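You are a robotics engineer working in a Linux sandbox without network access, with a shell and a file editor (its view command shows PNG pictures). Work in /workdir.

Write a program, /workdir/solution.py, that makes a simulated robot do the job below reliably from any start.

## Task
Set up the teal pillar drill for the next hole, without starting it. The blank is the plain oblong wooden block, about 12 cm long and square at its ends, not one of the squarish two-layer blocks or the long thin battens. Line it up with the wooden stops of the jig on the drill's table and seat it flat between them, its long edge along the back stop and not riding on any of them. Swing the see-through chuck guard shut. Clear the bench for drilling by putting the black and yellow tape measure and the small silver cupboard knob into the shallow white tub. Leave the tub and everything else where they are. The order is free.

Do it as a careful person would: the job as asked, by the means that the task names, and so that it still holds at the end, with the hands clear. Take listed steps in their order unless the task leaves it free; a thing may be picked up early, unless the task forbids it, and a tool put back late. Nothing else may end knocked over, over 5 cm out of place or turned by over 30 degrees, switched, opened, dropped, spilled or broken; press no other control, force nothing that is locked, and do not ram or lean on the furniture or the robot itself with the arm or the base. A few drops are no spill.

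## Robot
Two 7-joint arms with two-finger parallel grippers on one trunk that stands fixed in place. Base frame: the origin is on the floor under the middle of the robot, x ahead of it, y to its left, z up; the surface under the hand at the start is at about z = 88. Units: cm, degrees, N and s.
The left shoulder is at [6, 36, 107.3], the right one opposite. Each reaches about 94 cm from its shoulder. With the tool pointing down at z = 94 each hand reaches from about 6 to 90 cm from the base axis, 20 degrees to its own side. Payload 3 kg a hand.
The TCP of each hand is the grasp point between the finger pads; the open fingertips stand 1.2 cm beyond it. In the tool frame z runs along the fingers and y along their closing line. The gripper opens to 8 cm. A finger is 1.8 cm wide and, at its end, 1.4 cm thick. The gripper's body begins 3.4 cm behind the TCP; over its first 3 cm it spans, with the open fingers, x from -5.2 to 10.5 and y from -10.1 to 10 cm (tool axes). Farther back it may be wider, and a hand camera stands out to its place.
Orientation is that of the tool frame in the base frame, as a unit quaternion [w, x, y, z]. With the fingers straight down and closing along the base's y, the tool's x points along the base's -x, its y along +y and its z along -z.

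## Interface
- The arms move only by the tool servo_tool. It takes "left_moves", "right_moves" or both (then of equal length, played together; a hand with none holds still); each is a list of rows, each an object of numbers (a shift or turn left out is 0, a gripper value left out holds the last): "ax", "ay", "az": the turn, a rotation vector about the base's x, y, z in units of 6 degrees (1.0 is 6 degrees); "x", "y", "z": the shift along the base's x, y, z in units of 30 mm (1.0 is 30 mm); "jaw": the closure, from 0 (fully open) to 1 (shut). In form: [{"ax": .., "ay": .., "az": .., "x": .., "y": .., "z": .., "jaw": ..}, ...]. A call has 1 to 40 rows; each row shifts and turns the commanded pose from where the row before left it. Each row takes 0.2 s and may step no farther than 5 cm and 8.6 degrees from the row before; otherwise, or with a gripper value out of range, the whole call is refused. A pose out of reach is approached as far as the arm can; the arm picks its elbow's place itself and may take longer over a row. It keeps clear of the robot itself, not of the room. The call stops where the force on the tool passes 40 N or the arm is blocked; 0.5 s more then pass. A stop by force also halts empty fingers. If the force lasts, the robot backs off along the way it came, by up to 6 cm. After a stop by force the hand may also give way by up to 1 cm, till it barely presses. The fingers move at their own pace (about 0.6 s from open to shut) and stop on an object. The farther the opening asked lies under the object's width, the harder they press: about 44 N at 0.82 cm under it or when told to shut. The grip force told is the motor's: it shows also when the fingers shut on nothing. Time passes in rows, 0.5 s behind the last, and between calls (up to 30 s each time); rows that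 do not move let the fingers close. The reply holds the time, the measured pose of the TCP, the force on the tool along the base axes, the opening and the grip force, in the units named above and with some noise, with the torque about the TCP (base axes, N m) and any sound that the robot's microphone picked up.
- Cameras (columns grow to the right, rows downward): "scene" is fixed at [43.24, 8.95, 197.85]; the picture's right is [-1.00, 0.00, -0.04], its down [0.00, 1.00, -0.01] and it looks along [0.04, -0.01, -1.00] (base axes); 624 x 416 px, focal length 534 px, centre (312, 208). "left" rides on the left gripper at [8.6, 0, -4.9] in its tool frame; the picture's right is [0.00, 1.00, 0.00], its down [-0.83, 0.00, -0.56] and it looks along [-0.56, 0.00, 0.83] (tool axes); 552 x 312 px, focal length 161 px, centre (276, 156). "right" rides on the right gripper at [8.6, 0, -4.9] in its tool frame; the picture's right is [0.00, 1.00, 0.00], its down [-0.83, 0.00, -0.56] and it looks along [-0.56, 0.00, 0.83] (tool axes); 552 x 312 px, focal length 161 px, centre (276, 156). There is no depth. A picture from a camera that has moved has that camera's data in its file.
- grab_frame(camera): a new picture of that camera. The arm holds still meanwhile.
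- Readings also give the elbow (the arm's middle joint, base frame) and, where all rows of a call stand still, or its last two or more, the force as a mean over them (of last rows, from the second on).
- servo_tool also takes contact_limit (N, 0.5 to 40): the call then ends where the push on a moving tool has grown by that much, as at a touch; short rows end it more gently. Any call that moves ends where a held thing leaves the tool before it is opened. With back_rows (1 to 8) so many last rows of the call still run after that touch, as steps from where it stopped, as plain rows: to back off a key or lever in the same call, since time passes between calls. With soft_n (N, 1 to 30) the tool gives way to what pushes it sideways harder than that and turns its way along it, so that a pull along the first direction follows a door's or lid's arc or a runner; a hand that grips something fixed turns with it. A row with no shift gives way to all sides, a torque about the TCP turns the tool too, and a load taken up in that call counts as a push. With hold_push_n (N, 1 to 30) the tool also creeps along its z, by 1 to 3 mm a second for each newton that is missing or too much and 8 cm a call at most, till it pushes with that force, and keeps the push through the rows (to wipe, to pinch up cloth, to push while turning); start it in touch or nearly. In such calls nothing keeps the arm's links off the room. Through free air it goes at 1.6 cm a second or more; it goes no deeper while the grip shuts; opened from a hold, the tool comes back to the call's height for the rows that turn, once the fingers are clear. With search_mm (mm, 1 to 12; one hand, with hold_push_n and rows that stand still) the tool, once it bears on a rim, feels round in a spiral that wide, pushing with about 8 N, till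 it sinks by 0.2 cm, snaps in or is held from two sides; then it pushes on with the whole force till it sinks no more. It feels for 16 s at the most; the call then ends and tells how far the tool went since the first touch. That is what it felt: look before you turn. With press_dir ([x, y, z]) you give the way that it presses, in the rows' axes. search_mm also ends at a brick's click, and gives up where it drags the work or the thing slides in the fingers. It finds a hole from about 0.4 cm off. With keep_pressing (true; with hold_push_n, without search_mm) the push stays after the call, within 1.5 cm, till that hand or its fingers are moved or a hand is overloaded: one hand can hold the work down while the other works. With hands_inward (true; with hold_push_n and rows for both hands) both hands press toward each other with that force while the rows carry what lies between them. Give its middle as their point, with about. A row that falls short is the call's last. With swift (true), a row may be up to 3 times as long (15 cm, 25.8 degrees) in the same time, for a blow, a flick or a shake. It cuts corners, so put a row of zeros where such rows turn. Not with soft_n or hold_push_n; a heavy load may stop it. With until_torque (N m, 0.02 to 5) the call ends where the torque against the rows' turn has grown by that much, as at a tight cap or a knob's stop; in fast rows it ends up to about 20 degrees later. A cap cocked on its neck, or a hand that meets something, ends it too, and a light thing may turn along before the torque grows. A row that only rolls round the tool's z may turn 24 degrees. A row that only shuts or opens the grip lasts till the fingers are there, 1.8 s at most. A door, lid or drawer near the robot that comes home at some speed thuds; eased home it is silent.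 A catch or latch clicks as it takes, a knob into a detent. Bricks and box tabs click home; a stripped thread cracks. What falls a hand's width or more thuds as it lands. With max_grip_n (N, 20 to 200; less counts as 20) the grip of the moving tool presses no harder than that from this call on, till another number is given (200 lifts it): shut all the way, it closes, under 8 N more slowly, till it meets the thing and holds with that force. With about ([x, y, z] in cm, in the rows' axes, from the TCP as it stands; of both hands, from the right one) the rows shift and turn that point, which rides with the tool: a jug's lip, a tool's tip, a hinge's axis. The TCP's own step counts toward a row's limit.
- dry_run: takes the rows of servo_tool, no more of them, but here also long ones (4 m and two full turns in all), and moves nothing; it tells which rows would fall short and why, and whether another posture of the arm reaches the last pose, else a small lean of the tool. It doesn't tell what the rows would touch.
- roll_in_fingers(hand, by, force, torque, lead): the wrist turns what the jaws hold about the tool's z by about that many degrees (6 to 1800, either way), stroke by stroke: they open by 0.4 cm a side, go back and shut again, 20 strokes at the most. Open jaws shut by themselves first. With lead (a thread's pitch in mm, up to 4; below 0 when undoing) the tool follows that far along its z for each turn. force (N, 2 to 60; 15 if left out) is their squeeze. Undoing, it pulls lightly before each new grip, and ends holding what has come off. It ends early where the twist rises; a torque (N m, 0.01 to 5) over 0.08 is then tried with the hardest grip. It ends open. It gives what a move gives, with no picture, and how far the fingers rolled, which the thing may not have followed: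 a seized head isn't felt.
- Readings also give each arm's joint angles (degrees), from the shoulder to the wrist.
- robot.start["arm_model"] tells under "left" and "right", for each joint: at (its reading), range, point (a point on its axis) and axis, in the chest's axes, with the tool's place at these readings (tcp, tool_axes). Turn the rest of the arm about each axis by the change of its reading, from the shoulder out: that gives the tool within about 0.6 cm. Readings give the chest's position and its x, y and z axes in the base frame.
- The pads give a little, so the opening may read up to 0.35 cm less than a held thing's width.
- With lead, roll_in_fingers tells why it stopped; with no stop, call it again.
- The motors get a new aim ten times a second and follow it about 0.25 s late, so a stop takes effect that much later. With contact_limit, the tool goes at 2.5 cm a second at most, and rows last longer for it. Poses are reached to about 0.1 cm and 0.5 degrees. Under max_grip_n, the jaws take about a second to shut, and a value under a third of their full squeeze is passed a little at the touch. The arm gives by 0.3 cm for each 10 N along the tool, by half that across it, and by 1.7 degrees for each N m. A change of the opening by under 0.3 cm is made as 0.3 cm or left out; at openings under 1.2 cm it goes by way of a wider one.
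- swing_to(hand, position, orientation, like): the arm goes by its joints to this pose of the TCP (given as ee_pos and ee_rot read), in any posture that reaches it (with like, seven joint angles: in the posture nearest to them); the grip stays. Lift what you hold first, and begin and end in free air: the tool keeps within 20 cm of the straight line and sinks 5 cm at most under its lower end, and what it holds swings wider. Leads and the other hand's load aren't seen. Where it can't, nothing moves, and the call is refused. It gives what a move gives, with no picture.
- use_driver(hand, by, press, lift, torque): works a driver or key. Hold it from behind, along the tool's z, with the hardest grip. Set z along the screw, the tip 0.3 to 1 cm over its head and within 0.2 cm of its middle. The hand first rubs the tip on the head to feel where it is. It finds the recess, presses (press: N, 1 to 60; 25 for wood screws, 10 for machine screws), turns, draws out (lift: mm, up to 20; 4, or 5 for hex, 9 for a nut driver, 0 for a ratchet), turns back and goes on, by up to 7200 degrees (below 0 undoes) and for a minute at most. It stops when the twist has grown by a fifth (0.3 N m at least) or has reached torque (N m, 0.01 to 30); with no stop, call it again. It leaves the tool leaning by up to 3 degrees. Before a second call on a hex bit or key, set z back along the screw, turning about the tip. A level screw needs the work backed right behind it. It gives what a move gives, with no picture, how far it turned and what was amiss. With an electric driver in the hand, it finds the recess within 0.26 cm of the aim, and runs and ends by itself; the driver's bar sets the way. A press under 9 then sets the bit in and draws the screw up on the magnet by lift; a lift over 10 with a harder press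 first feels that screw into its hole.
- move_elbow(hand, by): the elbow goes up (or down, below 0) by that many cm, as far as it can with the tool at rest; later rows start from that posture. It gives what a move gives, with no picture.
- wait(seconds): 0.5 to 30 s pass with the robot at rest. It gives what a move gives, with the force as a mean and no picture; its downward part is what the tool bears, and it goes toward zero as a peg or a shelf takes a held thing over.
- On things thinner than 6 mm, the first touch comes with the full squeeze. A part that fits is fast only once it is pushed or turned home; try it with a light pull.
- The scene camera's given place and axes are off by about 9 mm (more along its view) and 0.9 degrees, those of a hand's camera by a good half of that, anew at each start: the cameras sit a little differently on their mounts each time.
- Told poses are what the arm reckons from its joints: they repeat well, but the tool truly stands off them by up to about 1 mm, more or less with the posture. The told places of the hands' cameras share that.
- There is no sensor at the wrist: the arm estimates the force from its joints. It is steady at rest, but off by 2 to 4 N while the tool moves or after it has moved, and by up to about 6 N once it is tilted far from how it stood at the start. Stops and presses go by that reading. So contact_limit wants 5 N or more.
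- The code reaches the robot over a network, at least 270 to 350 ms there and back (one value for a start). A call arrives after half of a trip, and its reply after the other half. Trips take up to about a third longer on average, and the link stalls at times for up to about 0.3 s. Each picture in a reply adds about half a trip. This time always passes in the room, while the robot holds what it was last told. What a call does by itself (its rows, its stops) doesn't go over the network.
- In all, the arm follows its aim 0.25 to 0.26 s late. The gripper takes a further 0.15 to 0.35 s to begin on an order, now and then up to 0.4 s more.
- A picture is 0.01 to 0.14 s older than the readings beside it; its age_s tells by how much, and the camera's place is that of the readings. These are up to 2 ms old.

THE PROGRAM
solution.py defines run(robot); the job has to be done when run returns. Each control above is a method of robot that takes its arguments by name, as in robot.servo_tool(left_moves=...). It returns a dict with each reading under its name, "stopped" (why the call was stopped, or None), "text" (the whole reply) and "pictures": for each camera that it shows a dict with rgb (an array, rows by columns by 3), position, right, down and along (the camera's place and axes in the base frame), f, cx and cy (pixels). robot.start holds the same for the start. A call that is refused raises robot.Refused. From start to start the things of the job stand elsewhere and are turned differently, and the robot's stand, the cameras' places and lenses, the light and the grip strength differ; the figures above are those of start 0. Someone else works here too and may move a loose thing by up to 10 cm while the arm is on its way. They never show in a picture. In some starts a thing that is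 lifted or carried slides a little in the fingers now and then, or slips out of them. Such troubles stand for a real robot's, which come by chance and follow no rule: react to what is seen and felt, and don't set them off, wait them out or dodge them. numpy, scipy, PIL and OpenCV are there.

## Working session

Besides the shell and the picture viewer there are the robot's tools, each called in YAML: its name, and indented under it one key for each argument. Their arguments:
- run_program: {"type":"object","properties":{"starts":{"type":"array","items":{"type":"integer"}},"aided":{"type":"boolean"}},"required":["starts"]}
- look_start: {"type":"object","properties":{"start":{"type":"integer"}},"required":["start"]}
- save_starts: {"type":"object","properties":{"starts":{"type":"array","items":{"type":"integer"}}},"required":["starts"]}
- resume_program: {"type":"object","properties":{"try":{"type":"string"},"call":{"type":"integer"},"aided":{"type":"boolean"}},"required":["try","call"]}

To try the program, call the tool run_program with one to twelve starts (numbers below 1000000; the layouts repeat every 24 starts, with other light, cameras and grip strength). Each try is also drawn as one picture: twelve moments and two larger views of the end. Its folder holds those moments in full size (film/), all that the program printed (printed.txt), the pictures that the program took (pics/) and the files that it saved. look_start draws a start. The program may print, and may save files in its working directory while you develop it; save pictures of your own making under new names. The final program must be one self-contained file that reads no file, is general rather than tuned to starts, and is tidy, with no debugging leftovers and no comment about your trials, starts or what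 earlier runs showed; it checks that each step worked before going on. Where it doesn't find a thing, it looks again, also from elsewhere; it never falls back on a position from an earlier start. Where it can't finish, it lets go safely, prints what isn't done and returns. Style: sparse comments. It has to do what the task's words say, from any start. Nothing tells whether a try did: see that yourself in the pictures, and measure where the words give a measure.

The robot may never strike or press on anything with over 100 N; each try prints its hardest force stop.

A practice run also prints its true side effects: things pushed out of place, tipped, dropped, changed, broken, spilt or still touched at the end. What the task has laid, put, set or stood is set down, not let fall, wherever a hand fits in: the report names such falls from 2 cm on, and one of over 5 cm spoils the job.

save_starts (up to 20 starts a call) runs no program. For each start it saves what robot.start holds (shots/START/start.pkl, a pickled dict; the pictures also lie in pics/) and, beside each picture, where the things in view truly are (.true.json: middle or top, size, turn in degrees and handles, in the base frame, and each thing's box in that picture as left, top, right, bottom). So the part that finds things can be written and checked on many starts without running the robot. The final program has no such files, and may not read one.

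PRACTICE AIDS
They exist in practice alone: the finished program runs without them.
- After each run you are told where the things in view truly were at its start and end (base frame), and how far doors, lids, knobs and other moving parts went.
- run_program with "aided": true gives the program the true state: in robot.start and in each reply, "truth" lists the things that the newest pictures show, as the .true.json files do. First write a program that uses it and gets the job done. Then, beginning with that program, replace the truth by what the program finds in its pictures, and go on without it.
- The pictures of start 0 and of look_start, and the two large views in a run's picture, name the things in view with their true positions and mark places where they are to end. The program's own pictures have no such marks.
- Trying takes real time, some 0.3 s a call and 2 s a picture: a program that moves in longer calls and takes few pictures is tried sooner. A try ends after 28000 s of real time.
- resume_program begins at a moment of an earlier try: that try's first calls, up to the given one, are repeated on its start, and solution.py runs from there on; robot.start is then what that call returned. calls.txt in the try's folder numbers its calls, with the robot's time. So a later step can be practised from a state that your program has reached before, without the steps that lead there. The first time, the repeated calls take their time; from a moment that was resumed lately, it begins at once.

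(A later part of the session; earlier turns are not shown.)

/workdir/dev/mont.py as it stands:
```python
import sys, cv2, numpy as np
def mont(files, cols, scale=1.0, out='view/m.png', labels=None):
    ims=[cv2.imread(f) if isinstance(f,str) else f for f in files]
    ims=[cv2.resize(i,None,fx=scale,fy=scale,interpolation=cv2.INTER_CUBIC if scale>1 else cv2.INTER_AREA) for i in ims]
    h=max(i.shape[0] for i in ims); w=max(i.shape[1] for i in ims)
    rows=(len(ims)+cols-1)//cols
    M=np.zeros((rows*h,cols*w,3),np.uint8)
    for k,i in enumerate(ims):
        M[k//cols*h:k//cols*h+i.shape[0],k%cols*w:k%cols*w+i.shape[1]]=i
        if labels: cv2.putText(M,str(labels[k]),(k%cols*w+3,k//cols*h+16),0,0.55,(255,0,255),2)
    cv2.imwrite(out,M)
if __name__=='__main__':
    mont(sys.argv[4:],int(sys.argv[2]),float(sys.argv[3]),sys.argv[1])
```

View /workdir/view/a.png

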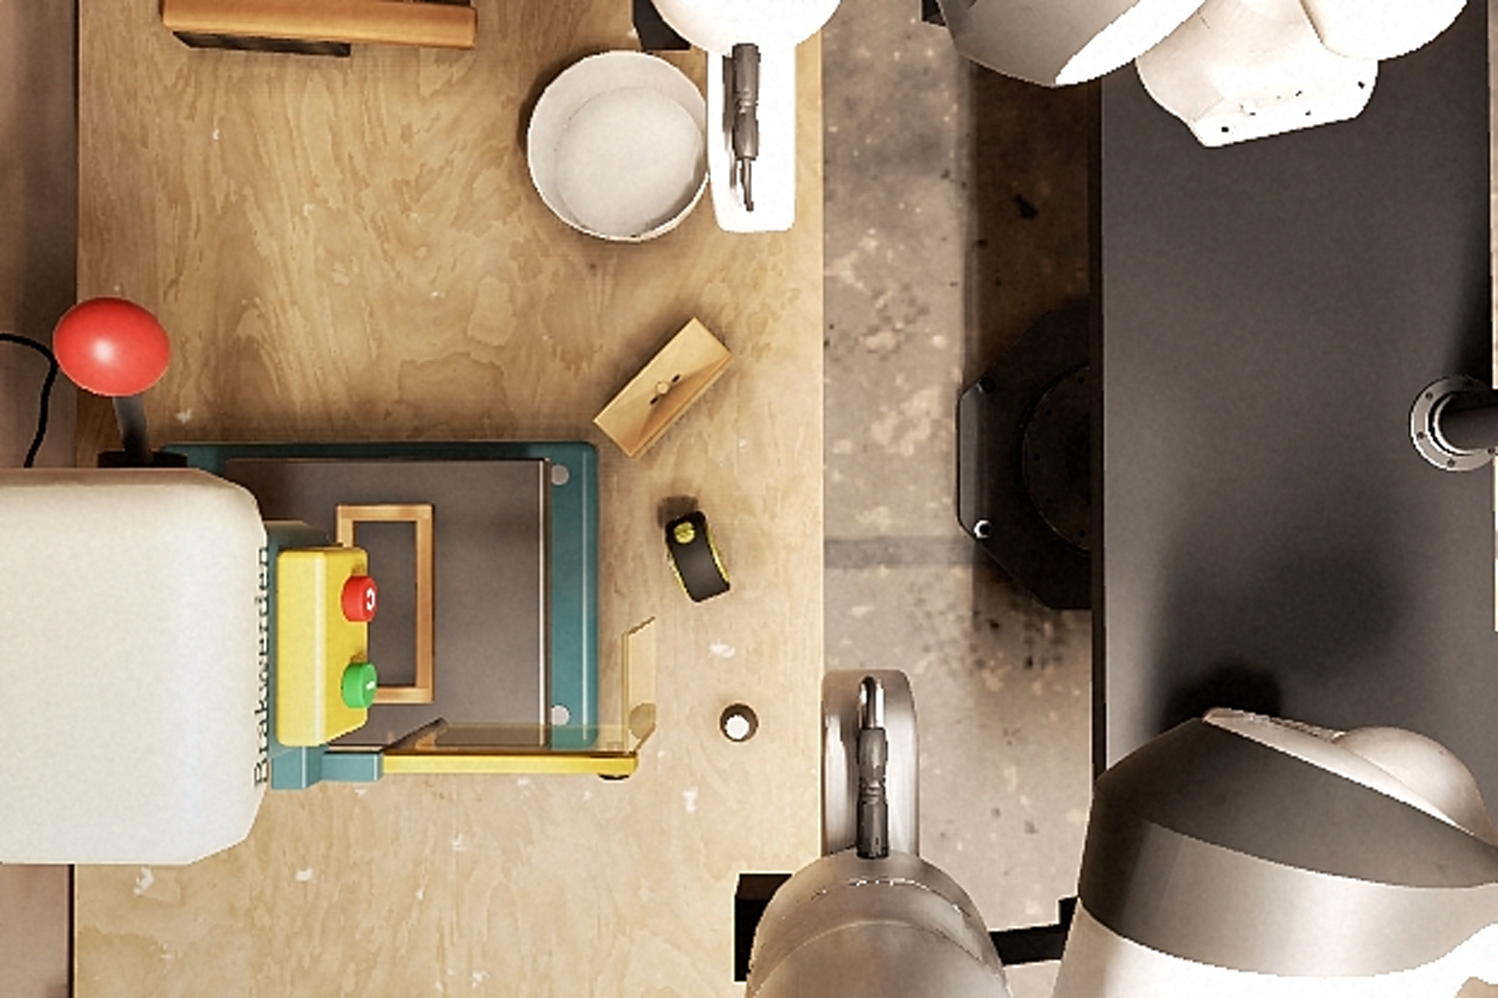

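View /workdir/view/b.png

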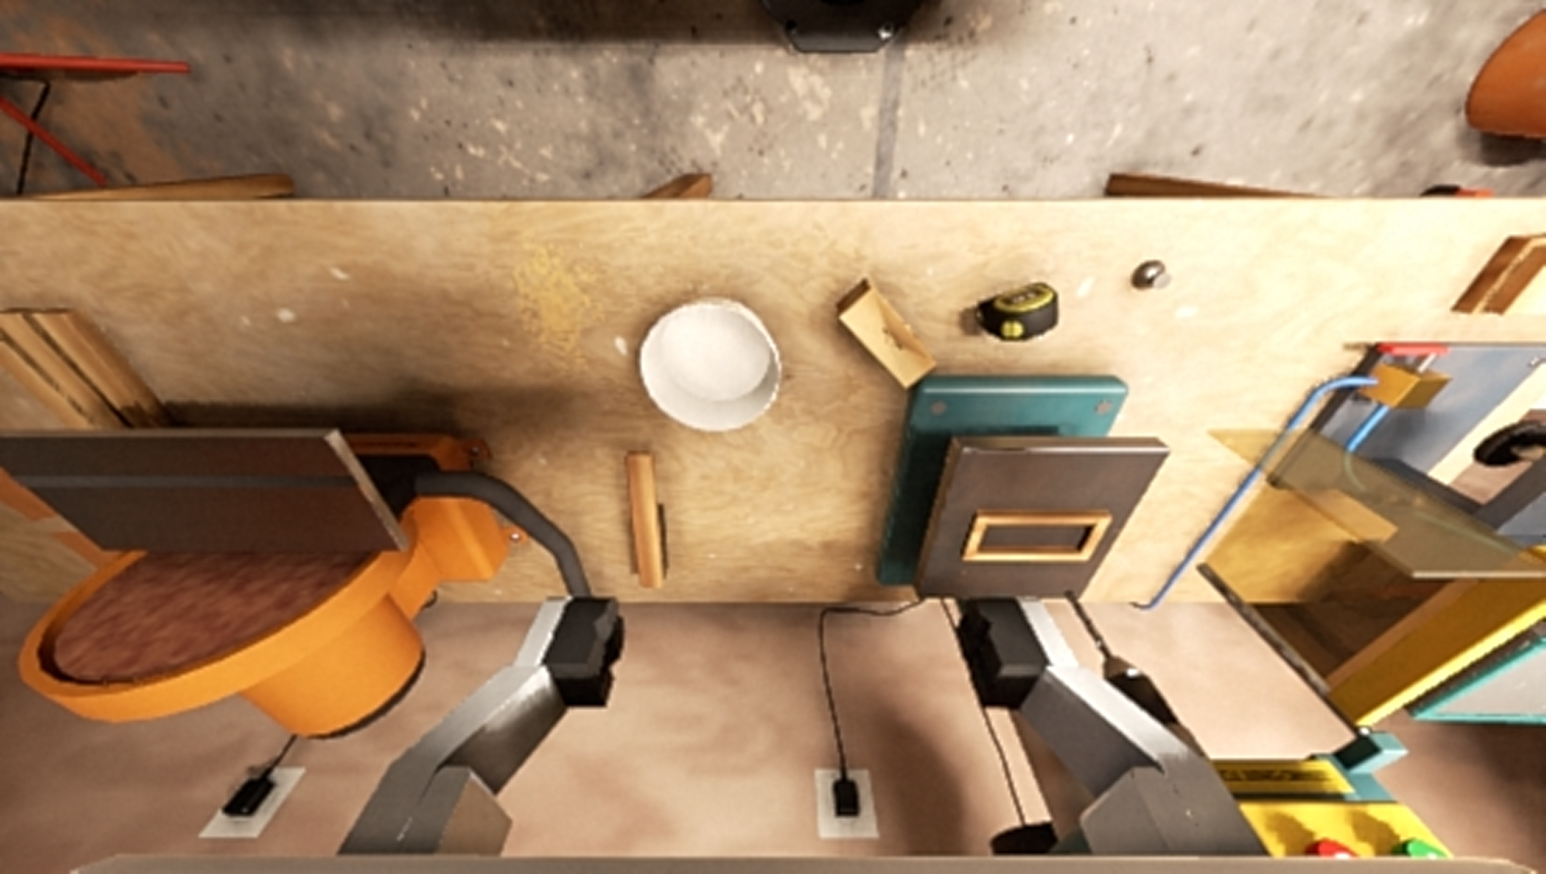

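View /workdir/view/c.png

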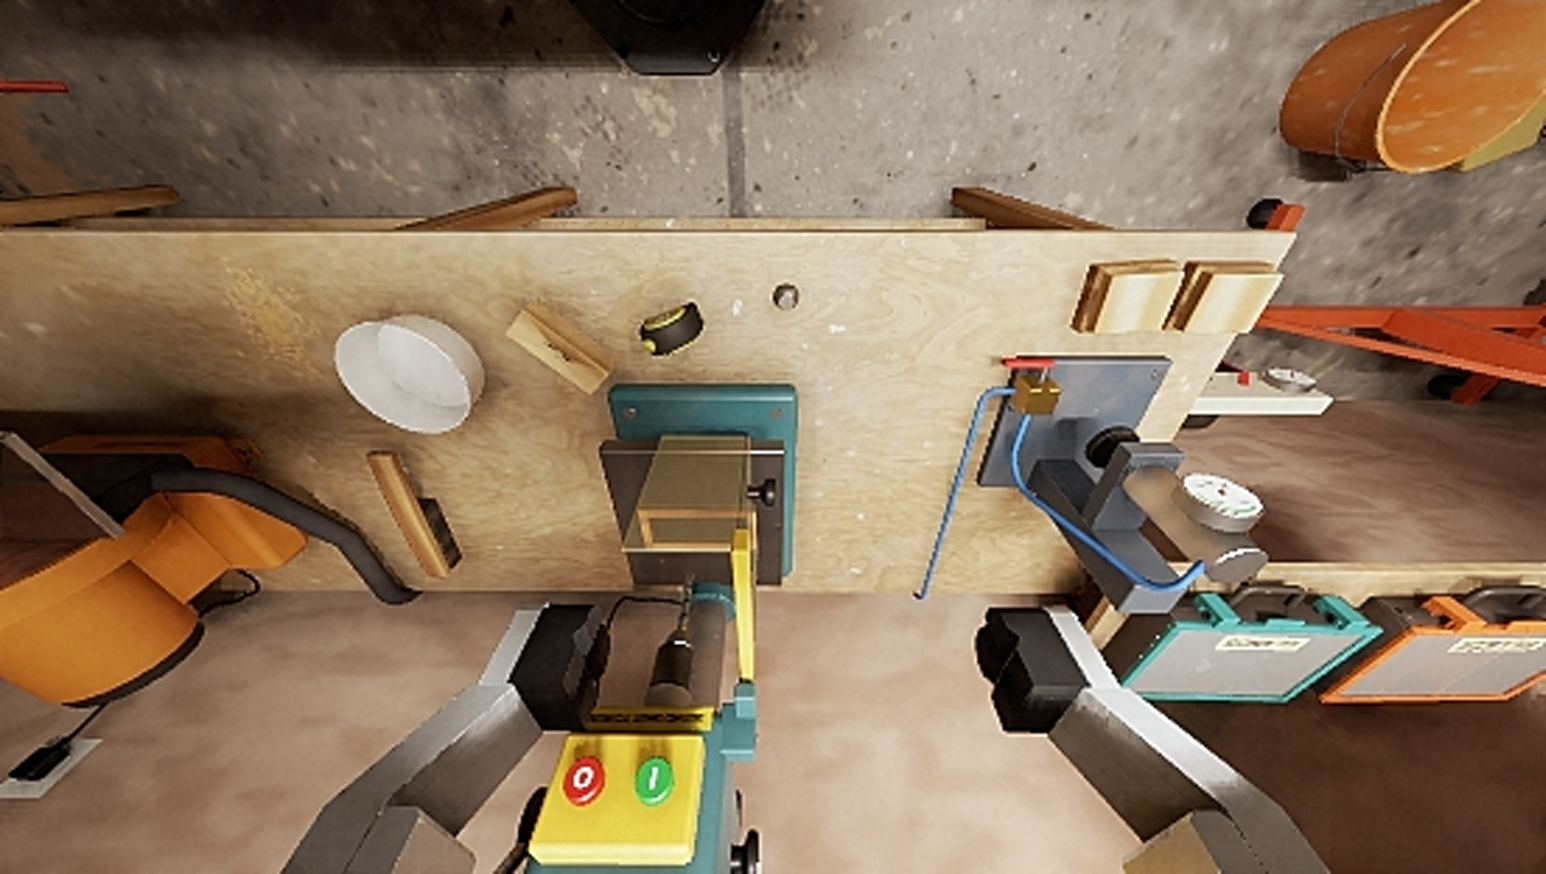

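```bash
cd /workdir; python3 - <<'E'
import sys; sys.path.insert(0,'dev')
from mont import mont
mont([f'shots/{i}/pics/000_scene.png' for i in range(12)],3,1.0,'view/a.png',list(range(12)))
mont([f'shots/{i}/pics/000_scene.png' for i in range(12,24)],3,1.0,'view/b.png',list(range(12,24)))
import json,pickle
for i in range(24):
    T={}
    for c in ('scene','left','right'):
        for t in json.load(open(f'shots/{i}/pics/000_{c}.true.json'))['things']: T.setdefault(t['name'],t)
    d=pickle.load(open(f'shots/{i}/start.pkl','rb'))
    print(i,'L',d['left_ee_pos'],'R',d['right_ee_pos'],'cam',d['pictures']['scene']['position'],d['pictures']['scene']['f'],d['pictures']['left']['f'], 'chest',d['chest position'])
    for n in ('fixing block','tape measure','cupboard knob','shallow white tub'):
        t=T.get(n)
        print('   ',n[:8],t and (t['centre'],t['size'],t['yaw'],t['tilt']))
    t=T.get('drill jig'); print('    jig',t and (t['top'],t['size'],t['yaw']))
    t=T.get('chuck guard'); print('    guard',t and (t['centre'],t['handles'],t['pivot'],t['axis'],t['now']), set(T)-{'fixing block','tape measure','cupboard knob','shallow white tub','drill jig','chuck guard','drill start button','drill stop button','drill feed lever','drill quill','drill chuck','drill speed dial'} or '')
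E
```

```text
0 L [41.58, 25.06, 139.85] R [46.24, -14.64, 134.27] cam [ 43.24   8.95 197.85] 534.0 161.4 chest [-0.01, -0.0, 107.29]
    fixing b ([56.3, -2.2, 90.2], [12.0, 4.4, 4.4], 45.0, 0)
    tape mea ([53.6, 11.9, 91.3], [7.2, 3.2, 6.7], -70.0, 1)
    cupboard ([50.3, 26.1, 89.3], [3.4, 3.4, 2.7], 32.0, 0)
    shallow  ([59.6, -22.1, 90.8], [15.6, 14.8, 5.6], -9.0, 0)
    jig ([76.0, 15.0, 102.0], [12.4, 4.8], -90.0)
    guard ([60.0, 21.6, 120.4], [[56.2, 24.4, 118.0]], [68.7, 22.5, 88.0], [0.0, 0.0, -1.0], 90.0) 
1 L [52.85, 30.19, 137.49] R [57.69, -28.17, 133.52] cam [ 36.28  19.12 194.99] 492.9 161.4 chest [-0.01, 0.0, 107.3]
    fixing b ([77.1, -15.9, 90.2], [12.0, 4.4, 4.4], -80.0, 0)
    tape mea ([57.3, -0.2, 91.3], [7.2, 3.2, 6.7], 23.0, 1)
    cupboard ([55.5, 15.7, 89.3], [3.4, 3.4, 2.7], -114.0, 0)
    shallow  ([59.3, -28.0, 90.8], [15.6, 14.8, 5.6], -7.0, 0)
    jig ([81.0, 10.0, 102.0], [12.4, 4.8], -90.0)
    guard ([65.0, 16.6, 120.4], [[61.2, 19.4, 118.0]], [73.7, 17.5, 88.0], [0.0, 0.0, -1.0], 90.0) 
2 L [37.14, 42.09, 131.71] R [33.4, 3.46, 139.41] cam [ 61.73  23.23 202.05] 493.7 161.4 chest [-0.0, -0.0, 107.3]
    fixing b ([56.2, 52.1, 90.2], [12.0, 4.4, 4.4], -165.0, 0)
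    tape mea ([40.4, 60.7, 91.3], [7.2, 3.2, 6.7], -158.0, 1)
    cupboard ([32.4, 62.0, 89.3], [3.4, 3.4, 2.7], -96.0, 0)
    shallow  ([70.0, 45.3, 90.8], [15.6, 14.8, 5.6], -130.0, 0)
    jig ([50.2, 78.5, 102.0], [12.4, 4.8], -45.0)
    guard ([34.1, 71.9, 120.4], [[29.5, 71.2, 118.0]], [39.7, 78.6, 88.0], [0.0, 0.0, -1.0], 90.0) 
3 L [51.99, 13.41, 133.78] R [47.29, -28.63, 141.69] cam [ 60.59   5.27 197.97] 571.5 161.4 chest [0.01, -0.01, 107.31]
    fixing b ([59.2, -17.3, 90.2], [12.0, 4.4, 4.4], -11.0, 0)
    tape mea ([67.9, -11.6, 91.3], [7.2, 3.2, 6.7], 3.0, 1)
    cupboard ([71.5, 0.6, 89.3], [3.4, 3.4, 2.7], -180.0, 0)
    shallow  ([74.0, -49.5, 90.8], [15.6, 14.8, 5.6], 129.0, 0)
    jig ([92.6, -21.9, 102.0], [12.4, 4.8], -135.0)
    guard ([86.0, -5.9, 120.4], [[85.3, -1.2, 118.0]], [92.8, -11.5, 88.0], [0.0, 0.0, -1.0], 90.0) 
4 L [43.85, 27.64, 138.54] R [46.31, -14.46, 134.6] cam [ 50.33  11.65 197.87] 432.0 161.4 chest [-0.0, 0.01, 107.3]
    fixing b ([79.9, -7.9, 90.2], [12.0, 4.4, 4.4], -114.0, 0)
    tape mea ([59.4, 13.4, 91.3], [7.2, 3.2, 6.7], -113.0, 1)
    cupboard ([53.4, 23.0, 89.3], [3.4, 3.4, 2.7], -96.0, 0)
    shallow  ([62.8, -24.0, 90.8], [15.6, 14.8, 5.6], 88.0, 0)
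    jig ([81.0, 15.0, 102.0], [12.4, 4.8], -90.0)
    guard ([65.0, 21.6, 120.4], [[61.2, 24.4, 118.0]], [73.7, 22.5, 88.0], [0.0, 0.0, -1.0], 90.0) 
5 L [44.12, 20.01, 138.59] R [44.56, -19.16, 141.36] cam [ 57.89 -41.42 197.54] 383.6 161.4 chest [0.02, -0.01, 107.29]
    fixing b ([79.8, -13.1, 90.2], [12.0, 4.4, 4.4], -166.0, 0)
    tape mea ([58.3, 6.2, 91.3], [7.2, 3.2, 6.7], 140.0, 1)
    cupboard ([51.2, 9.3, 89.3], [3.4, 3.4, 2.7], 165.0, 0)
    shallow  ([61.4, -35.2, 90.8], [15.6, 14.8, 5.6], -82.0, 0)
    jig ([81.0, 15.0, 102.0], [12.4, 4.8], -90.0)
    guard ([65.0, 21.6, 120.4], [[61.2, 24.4, 118.0]], [73.7, 22.5, 88.0], [0.0, 0.0, -1.0], 90.0) 
6 L [50.69, 31.76, 139.46] R [45.92, -15.57, 137.37] cam [ 60.28   9.15 200.82] 571.5 161.4 chest [-0.01, 0.01, 107.28]
    fixing b ([81.2, -9.3, 90.2], [12.0, 4.4, 4.4], -97.0, 0)
    tape mea ([66.0, 11.8, 91.3], [7.2, 3.2, 6.7], -157.0, 1)
    cupboard ([58.0, 20.0, 89.3], [3.4, 3.4, 2.7], -119.0, 0)
    shallow  ([71.0, -26.6, 90.8], [15.6, 14.8, 5.6], 180.0, 0)
    jig ([86.0, 15.0, 102.0], [12.4, 4.8], -90.0)
    guard ([70.0, 21.7, 120.4], [[66.2, 24.5, 118.0]], [78.7, 22.5, 88.0], [0.0, 0.0, -1.0], 90.0) 
7 L [51.32, 27.33, 137.87] R [38.38, -14.52, 141.88] cam [ 32.39   1.01 196.57] 571.5 161.4 chest [0.0, -0.01, 107.31]
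    fixing b ([67.3, -9.0, 90.2], [12.0, 4.4, 4.4], -153.0, 0)
    tape mea ([57.4, 9.9, 91.3], [7.2, 3.2, 6.7], -20.0, 1)
    cupboard ([52.8, 18.6, 89.3], [3.4, 3.4, 2.7], 150.0, 0)
    shallow  ([60.0, -26.5, 90.8], [15.6, 14.8, 5.6], 58.0, 0)
    jig ([76.0, 15.0, 102.0], [12.4, 4.8], -90.0)
    guard ([60.0, 21.6, 120.4], [[56.2, 24.4, 118.0]], [68.7, 22.5, 88.0], [0.0, 0.0, -1.0], 90.0) 
8 L [39.75, 27.8, 137.86] R [47.2, -11.31, 136.01] cam [ 43.74  16.8  196.41] 531.9 161.4 chest [-0.0, -0.01, 107.28]
    fixing b ([77.1, -7.9, 90.2], [12.0, 4.4, 4.4], 121.0, 0)
    tape mea ([51.5, 15.6, 91.3], [7.2, 3.2, 6.7], -91.0, 1)
    cupboard ([46.5, 22.2, 89.3], [3.4, 3.4, 2.7], 108.0, 0)
    shallow  ([53.9, -18.6, 90.8], [15.6, 14.8, 5.6], 179.0, 0)
    jig ([76.0, 15.0, 102.0], [12.4, 4.8], -90.0)
    guard ([60.0, 21.6, 120.4], [[56.2, 24.4, 118.0]], [68.7, 22.5, 88.0], [0.0, 0.0, -1.0], 90.0) 
9 L [33.51, -2.28, 141.86] R [37.44, -41.73, 140.25] cam [ 40.25 -33.99 211.3 ] 571.5 161.4 chest [-0.0, 0.0, 107.29]
    fixing b ([50.1, -68.1, 90.2], [12.0, 4.4, 4.4], -98.0, 0)
    tape mea ([47.0, -50.2, 91.3], [7.2, 3.2, 6.7], -52.0, 1)
    cupboard ([50.2, -38.6, 89.3], [3.4, 3.4, 2.7], 101.0, 0)
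    shallow  ([36.9, -80.0, 90.8], [15.6, 14.8, 5.6], -34.0, 0)
    jig ([71.4, -57.3, 102.0], [12.4, 4.8], -135.0)
    guard ([64.8, -41.2, 120.4], [[64.1, -36.6, 118.0]], [71.6, -46.8, 88.0], [0.0, 0.0, -1.0], 90.0) 
10 L [41.11, 25.81, 139.64] R [45.76, -16.13, 138.19] cam [ 27.   12.5 193.4] 571.5 161.4 chest [-0.01, -0.01, 107.31]
    fixing b ([67.3, -4.0, 90.2], [12.0, 4.4, 4.4], 23.0, 0)
    tape mea ([53.1, 1.1, 91.3], [7.2, 3.2, 6.7], -44.0, 1)
    cupboard ([51.2, 11.8, 89.3], [3.4, 3.4, 2.7], 130.0, 0)
    shallow  ([77.1, -22.5, 90.8], [15.6, 14.8, 5.6], 70.0, 0)
    jig ([76.0, 15.0, 102.0], [12.4, 4.8], -90.0)
    guard ([60.0, 21.7, 120.4], [[56.2, 24.5, 118.0]], [68.7, 22.5, 88.0], [0.0, 0.0, -1.0], 90.0) 
11 L [46.37, 14.26, 135.97] R [45.29, -33.15, 137.69] cam [ 67.09  18.53 194.5 ] 571.5 161.4 chest [0.0, 0.01, 107.29]
    fixing b ([78.3, -30.1, 90.2], [12.0, 4.4, 4.4], 1.0, 0)
    tape mea ([70.3, -9.9, 91.3], [7.2, 3.2, 6.7], -140.0, 1)
    cupboard ([64.4, -0.2, 89.3], [3.4, 3.4, 2.7], 13.0, 0)
    shallow  ([68.7, -43.3, 90.8], [15.6, 14.8, 5.6], 33.0, 0)
    jig ([92.6, -14.9, 102.0], [12.4, 4.8], -135.0)
    guard ([86.0, 1.2, 120.4], [[85.3, 5.8, 118.0]], [92.8, -4.4, 88.0], [0.0, 0.0, -1.0], 90.0) 
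12 L [44.18, 20.01, 139.55] R [40.03, -9.1, 140.61] cam [ 64.07 -19.91 197.53] 512.9 161.4 chest [-0.01, 0.01, 107.29]
    fixing b ([56.4, -12.8, 90.2], [12.0, 4.4, 4.4], -99.0, 0)
    tape mea ([62.9, 9.7, 91.3], [7.2, 3.2, 6.7], -158.0, 1)
    cupboard ([56.9, 18.2, 89.3], [3.4, 3.4, 2.7], 14.0, 0)
    shallow  ([70.1, -19.7, 90.8], [15.6, 14.8, 5.6], 74.0, 0)
    jig ([86.0, 15.0, 102.0], [12.4, 4.8], -90.0)
    guard ([70.0, 21.6, 120.4], [[66.2, 24.4, 118.0]], [78.7, 22.5, 88.0], [0.0, 0.0, -1.0], 90.0) 
13 L [57.12, 30.09, 132.1] R [45.14, -17.8, 139.5] cam [ 79.3  -28.03 200.19] 457.9 161.4 chest [0.0, -0.01, 107.32]
    fixing b ([69.1, -13.2, 90.2], [12.0, 4.4, 4.4], 90.0, 0)
    tape mea ([57.3, -2.3, 91.3], [7.2, 3.2, 6.7], -173.0, 1)
    cupboard ([51.7, 3.1, 89.3], [3.4, 3.4, 2.7], 79.0, 0)
    shallow  ([60.4, -38.7, 90.8], [15.6, 14.8, 5.6], -25.0, 0)
    jig ([81.0, 15.0, 102.0], [12.4, 4.8], -90.0)
    guard ([65.0, 21.6, 120.4], [[61.2, 24.4, 118.0]], [73.7, 22.5, 88.0], [0.0, 0.0, -1.0], 90.0) 
14 L [41.15, 48.31, 133.48] R [33.46, 2.83, 138.54] cam [ 74.69  32.22 196.14] 559.3 161.4 chest [-0.02, -0.0, 107.29]
    fixing b ([60.7, 52.8, 90.2], [12.0, 4.4, 4.4], 122.0, 0)
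    tape mea ([38.9, 49.3, 91.3], [7.2, 3.2, 6.7], -164.0, 1)
    cupboard ([25.4, 55.5, 89.3], [3.4, 3.4, 2.7], 140.0, 0)
    shallow  ([63.6, 31.3, 90.8], [15.6, 14.8, 5.6], 56.0, 0)
    jig ([50.2, 71.4, 102.0], [12.4, 4.8], -45.0)
    guard ([34.1, 64.8, 120.4], [[29.5, 64.1, 118.0]], [39.7, 71.6, 88.0], [0.0, 0.0, -1.0], 90.0) 
15 L [42.94, 22.48, 136.48] R [46.16, -14.94, 136.06] cam [ 60.43 -22.32 200.67] 418.6 161.4 chest [-0.0, -0.01, 107.3]
    fixing b ([82.0, -5.0, 90.2], [12.0, 4.4, 4.4], -26.0, 0)
    tape mea ([58.1, 6.4, 91.3], [7.2, 3.2, 6.7], 72.0, 1)
    cupboard ([52.1, 14.2, 89.3], [3.4, 3.4, 2.7], -58.0, 0)
    shallow  ([64.1, -29.5, 90.8], [15.6, 14.8, 5.6], 106.0, 0)
    jig ([81.0, 20.0, 102.0], [12.4, 4.8], -90.0)
    guard ([65.0, 26.6, 120.4], [[61.2, 29.4, 118.0]], [73.7, 27.5, 88.0], [0.0, 0.0, -1.0], 90.0) 
16 L [55.59, 35.01, 132.63] R [47.15, -11.35, 135.13] cam [ 68.78 -19.07 195.66] 496.2 161.4 chest [-0.02, 0.02, 107.3]
    fixing b ([60.7, 10.0, 90.2], [12.0, 4.4, 4.4], 10.0, 0)
    tape mea ([56.4, 16.7, 91.3], [7.2, 3.2, 6.7], 173.0, 1)
    cupboard ([50.8, 25.0, 89.3], [3.4, 3.4, 2.7], -79.0, 0)
    shallow  ([58.9, -18.7, 90.8], [15.6, 14.8, 5.6], 145.0, 0)
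    jig ([81.0, 20.0, 102.0], [12.4, 4.8], -90.0)
    guard ([65.0, 26.6, 120.4], [[61.2, 29.4, 118.0]], [73.7, 27.5, 88.0], [0.0, 0.0, -1.0], 90.0) 
17 L [45.12, 26.19, 131.59] R [39.19, -12.17, 140.45] cam [ 62.41  10.23 198.01] 535.1 161.4 chest [-0.01, 0.01, 107.31]
    fixing b ([83.8, -15.3, 90.2], [12.0, 4.4, 4.4], -97.0, 0)
    tape mea ([65.0, 13.1, 91.3], [7.2, 3.2, 6.7], 180.0, 1)
    cupboard ([63.0, 18.3, 89.3], [3.4, 3.4, 2.7], -174.0, 0)
    shallow  ([66.5, -28.6, 90.8], [15.6, 14.8, 5.6], 96.0, 0)
    jig ([86.0, 15.0, 102.0], [12.4, 4.8], -90.0)
    guard ([70.0, 21.7, 120.4], [[66.2, 24.5, 118.0]], [78.7, 22.5, 88.0], [0.0, 0.0, -1.0], 90.0) 
18 L [45.41, 26.46, 139.75] R [51.67, -16.36, 136.31] cam [ 42.45  20.18 197.43] 545.8 161.4 chest [-0.0, -0.01, 107.28]
    fixing b ([90.9, -0.1, 90.2], [12.0, 4.4, 4.4], 171.0, 0)
    tape mea ([69.2, 13.1, 91.3], [7.2, 3.2, 6.7], -74.0, 1)
    cupboard ([67.3, 22.7, 89.3], [3.4, 3.4, 2.7], -53.0, 0)
    shallow  ([75.1, -25.9, 90.8], [15.6, 14.8, 5.6], 114.0, 0)
    jig ([91.0, 20.0, 102.0], [12.4, 4.8], -90.0)
    guard ([75.0, 26.6, 120.4], [[71.2, 29.4, 118.0]], [83.7, 27.5, 88.0], [0.0, 0.0, -1.0], 90.0) 
19 L [57.68, 30.28, 134.12] R [47.5, -9.74, 136.89] cam [ 68.74 -33.52 195.4 ] 391.6 161.4 chest [0.0, -0.0, 107.29]
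    fixing b ([71.1, -7.5, 90.2], [12.0, 4.4, 4.4], -49.0, 0)
    tape mea ([58.7, 9.7, 91.3], [7.2, 3.2, 6.7], -10.0, 1)
    cupboard ([56.6, 23.8, 89.3], [3.4, 3.4, 2.7], 25.0, 0)
    shallow  ([64.2, -26.5, 90.8], [15.6, 14.8, 5.6], 142.0, 0)
    jig ([81.0, 20.0, 102.0], [12.4, 4.8], -90.0)
    guard ([65.0, 26.7, 120.4], [[61.2, 29.5, 118.0]], [73.7, 27.5, 88.0], [0.0, 0.0, -1.0], 90.0) 
20 L [45.36, 17.23, 138.53] R [44.97, -18.24, 138.49] cam [ 42.79   2.69 195.94] 524.6 161.4 chest [-0.0, -0.0, 107.3]
    fixing b ([51.2, -20.2, 90.2], [12.0, 4.4, 4.4], 21.0, 0)
    tape mea ([51.1, -4.7, 91.3], [7.2, 3.2, 6.7], -95.0, 1)
    cupboard ([47.0, 7.2, 89.3], [3.4, 3.4, 2.7], -24.0, 0)
    shallow  ([70.5, -30.5, 90.8], [15.6, 14.8, 5.6], 136.0, 0)
    jig ([76.0, 5.0, 102.0], [12.4, 4.8], -90.0)
    guard ([60.0, 11.7, 120.4], [[56.2, 14.5, 118.0]], [68.7, 12.5, 88.0], [0.0, 0.0, -1.0], 90.0) 
21 L [44.67, 19.1, 136.2] R [46.33, -14.43, 134.5] cam [ 44.31   2.12 196.5 ] 512.2 161.4 chest [0.0, 0.0, 107.31]
    fixing b ([66.1, -7.1, 90.2], [12.0, 4.4, 4.4], 21.0, 0)
    tape mea ([65.0, 9.0, 91.3], [7.2, 3.2, 6.7], 180.0, 1)
    cupboard ([58.4, 11.6, 89.3], [3.4, 3.4, 2.7], -178.0, 0)
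    shallow  ([81.0, -21.2, 90.8], [15.6, 14.8, 5.6], 175.0, 0)
    jig ([86.0, 15.0, 102.0], [12.4, 4.8], -90.0)
    guard ([70.0, 21.6, 120.4], [[66.2, 24.4, 118.0]], [78.7, 22.5, 88.0], [0.0, 0.0, -1.0], 90.0) 
22 L [40.73, 5.72, 135.61] R [44.02, -36.8, 133.64] cam [ 51.24  14.5  193.37] 539.9 161.4 chest [0.01, 0.01, 107.3]
    fixing b ([76.8, -35.2, 90.2], [12.0, 4.4, 4.4], 164.0, 0)
    tape mea ([75.3, -6.1, 91.3], [7.2, 3.2, 6.7], -113.0, 1)
    cupboard ([75.2, 3.9, 89.3], [3.4, 3.4, 2.7], 53.0, 0)
    shallow  ([54.9, -39.1, 90.8], [15.6, 14.8, 5.6], 136.0, 0)
    jig ([92.6, -21.9, 102.0], [12.4, 4.8], -135.0)
    guard ([86.0, -5.9, 120.4], [[85.3, -1.2, 118.0]], [92.8, -11.5, 88.0], [0.0, 0.0, -1.0], 90.0) 
23 L [44.69, 18.97, 136.23] R [39.94, -9.49, 139.62] cam [ 41.94  10.12 196.23] 571.5 161.4 chest [0.0, 0.01, 107.28]
    fixing b ([56.7, -14.3, 90.2], [12.0, 4.4, 4.4], -113.0, 0)
    tape mea ([69.1, -1.2, 91.3], [7.2, 3.2, 6.7], -29.0, 1)
    cupboard ([63.3, 12.7, 89.3], [3.4, 3.4, 2.7], -164.0, 0)
    shallow  ([87.1, -20.1, 90.8], [15.6, 14.8, 5.6], -150.0, 0)
    jig ([86.0, 15.0, 102.0], [12.4, 4.8], -90.0)
    guard ([70.0, 21.7, 120.4], [[66.2, 24.5, 118.0]], [78.7, 22.5, 88.0], [0.0, 0.0, -1.0], 90.0) 
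```

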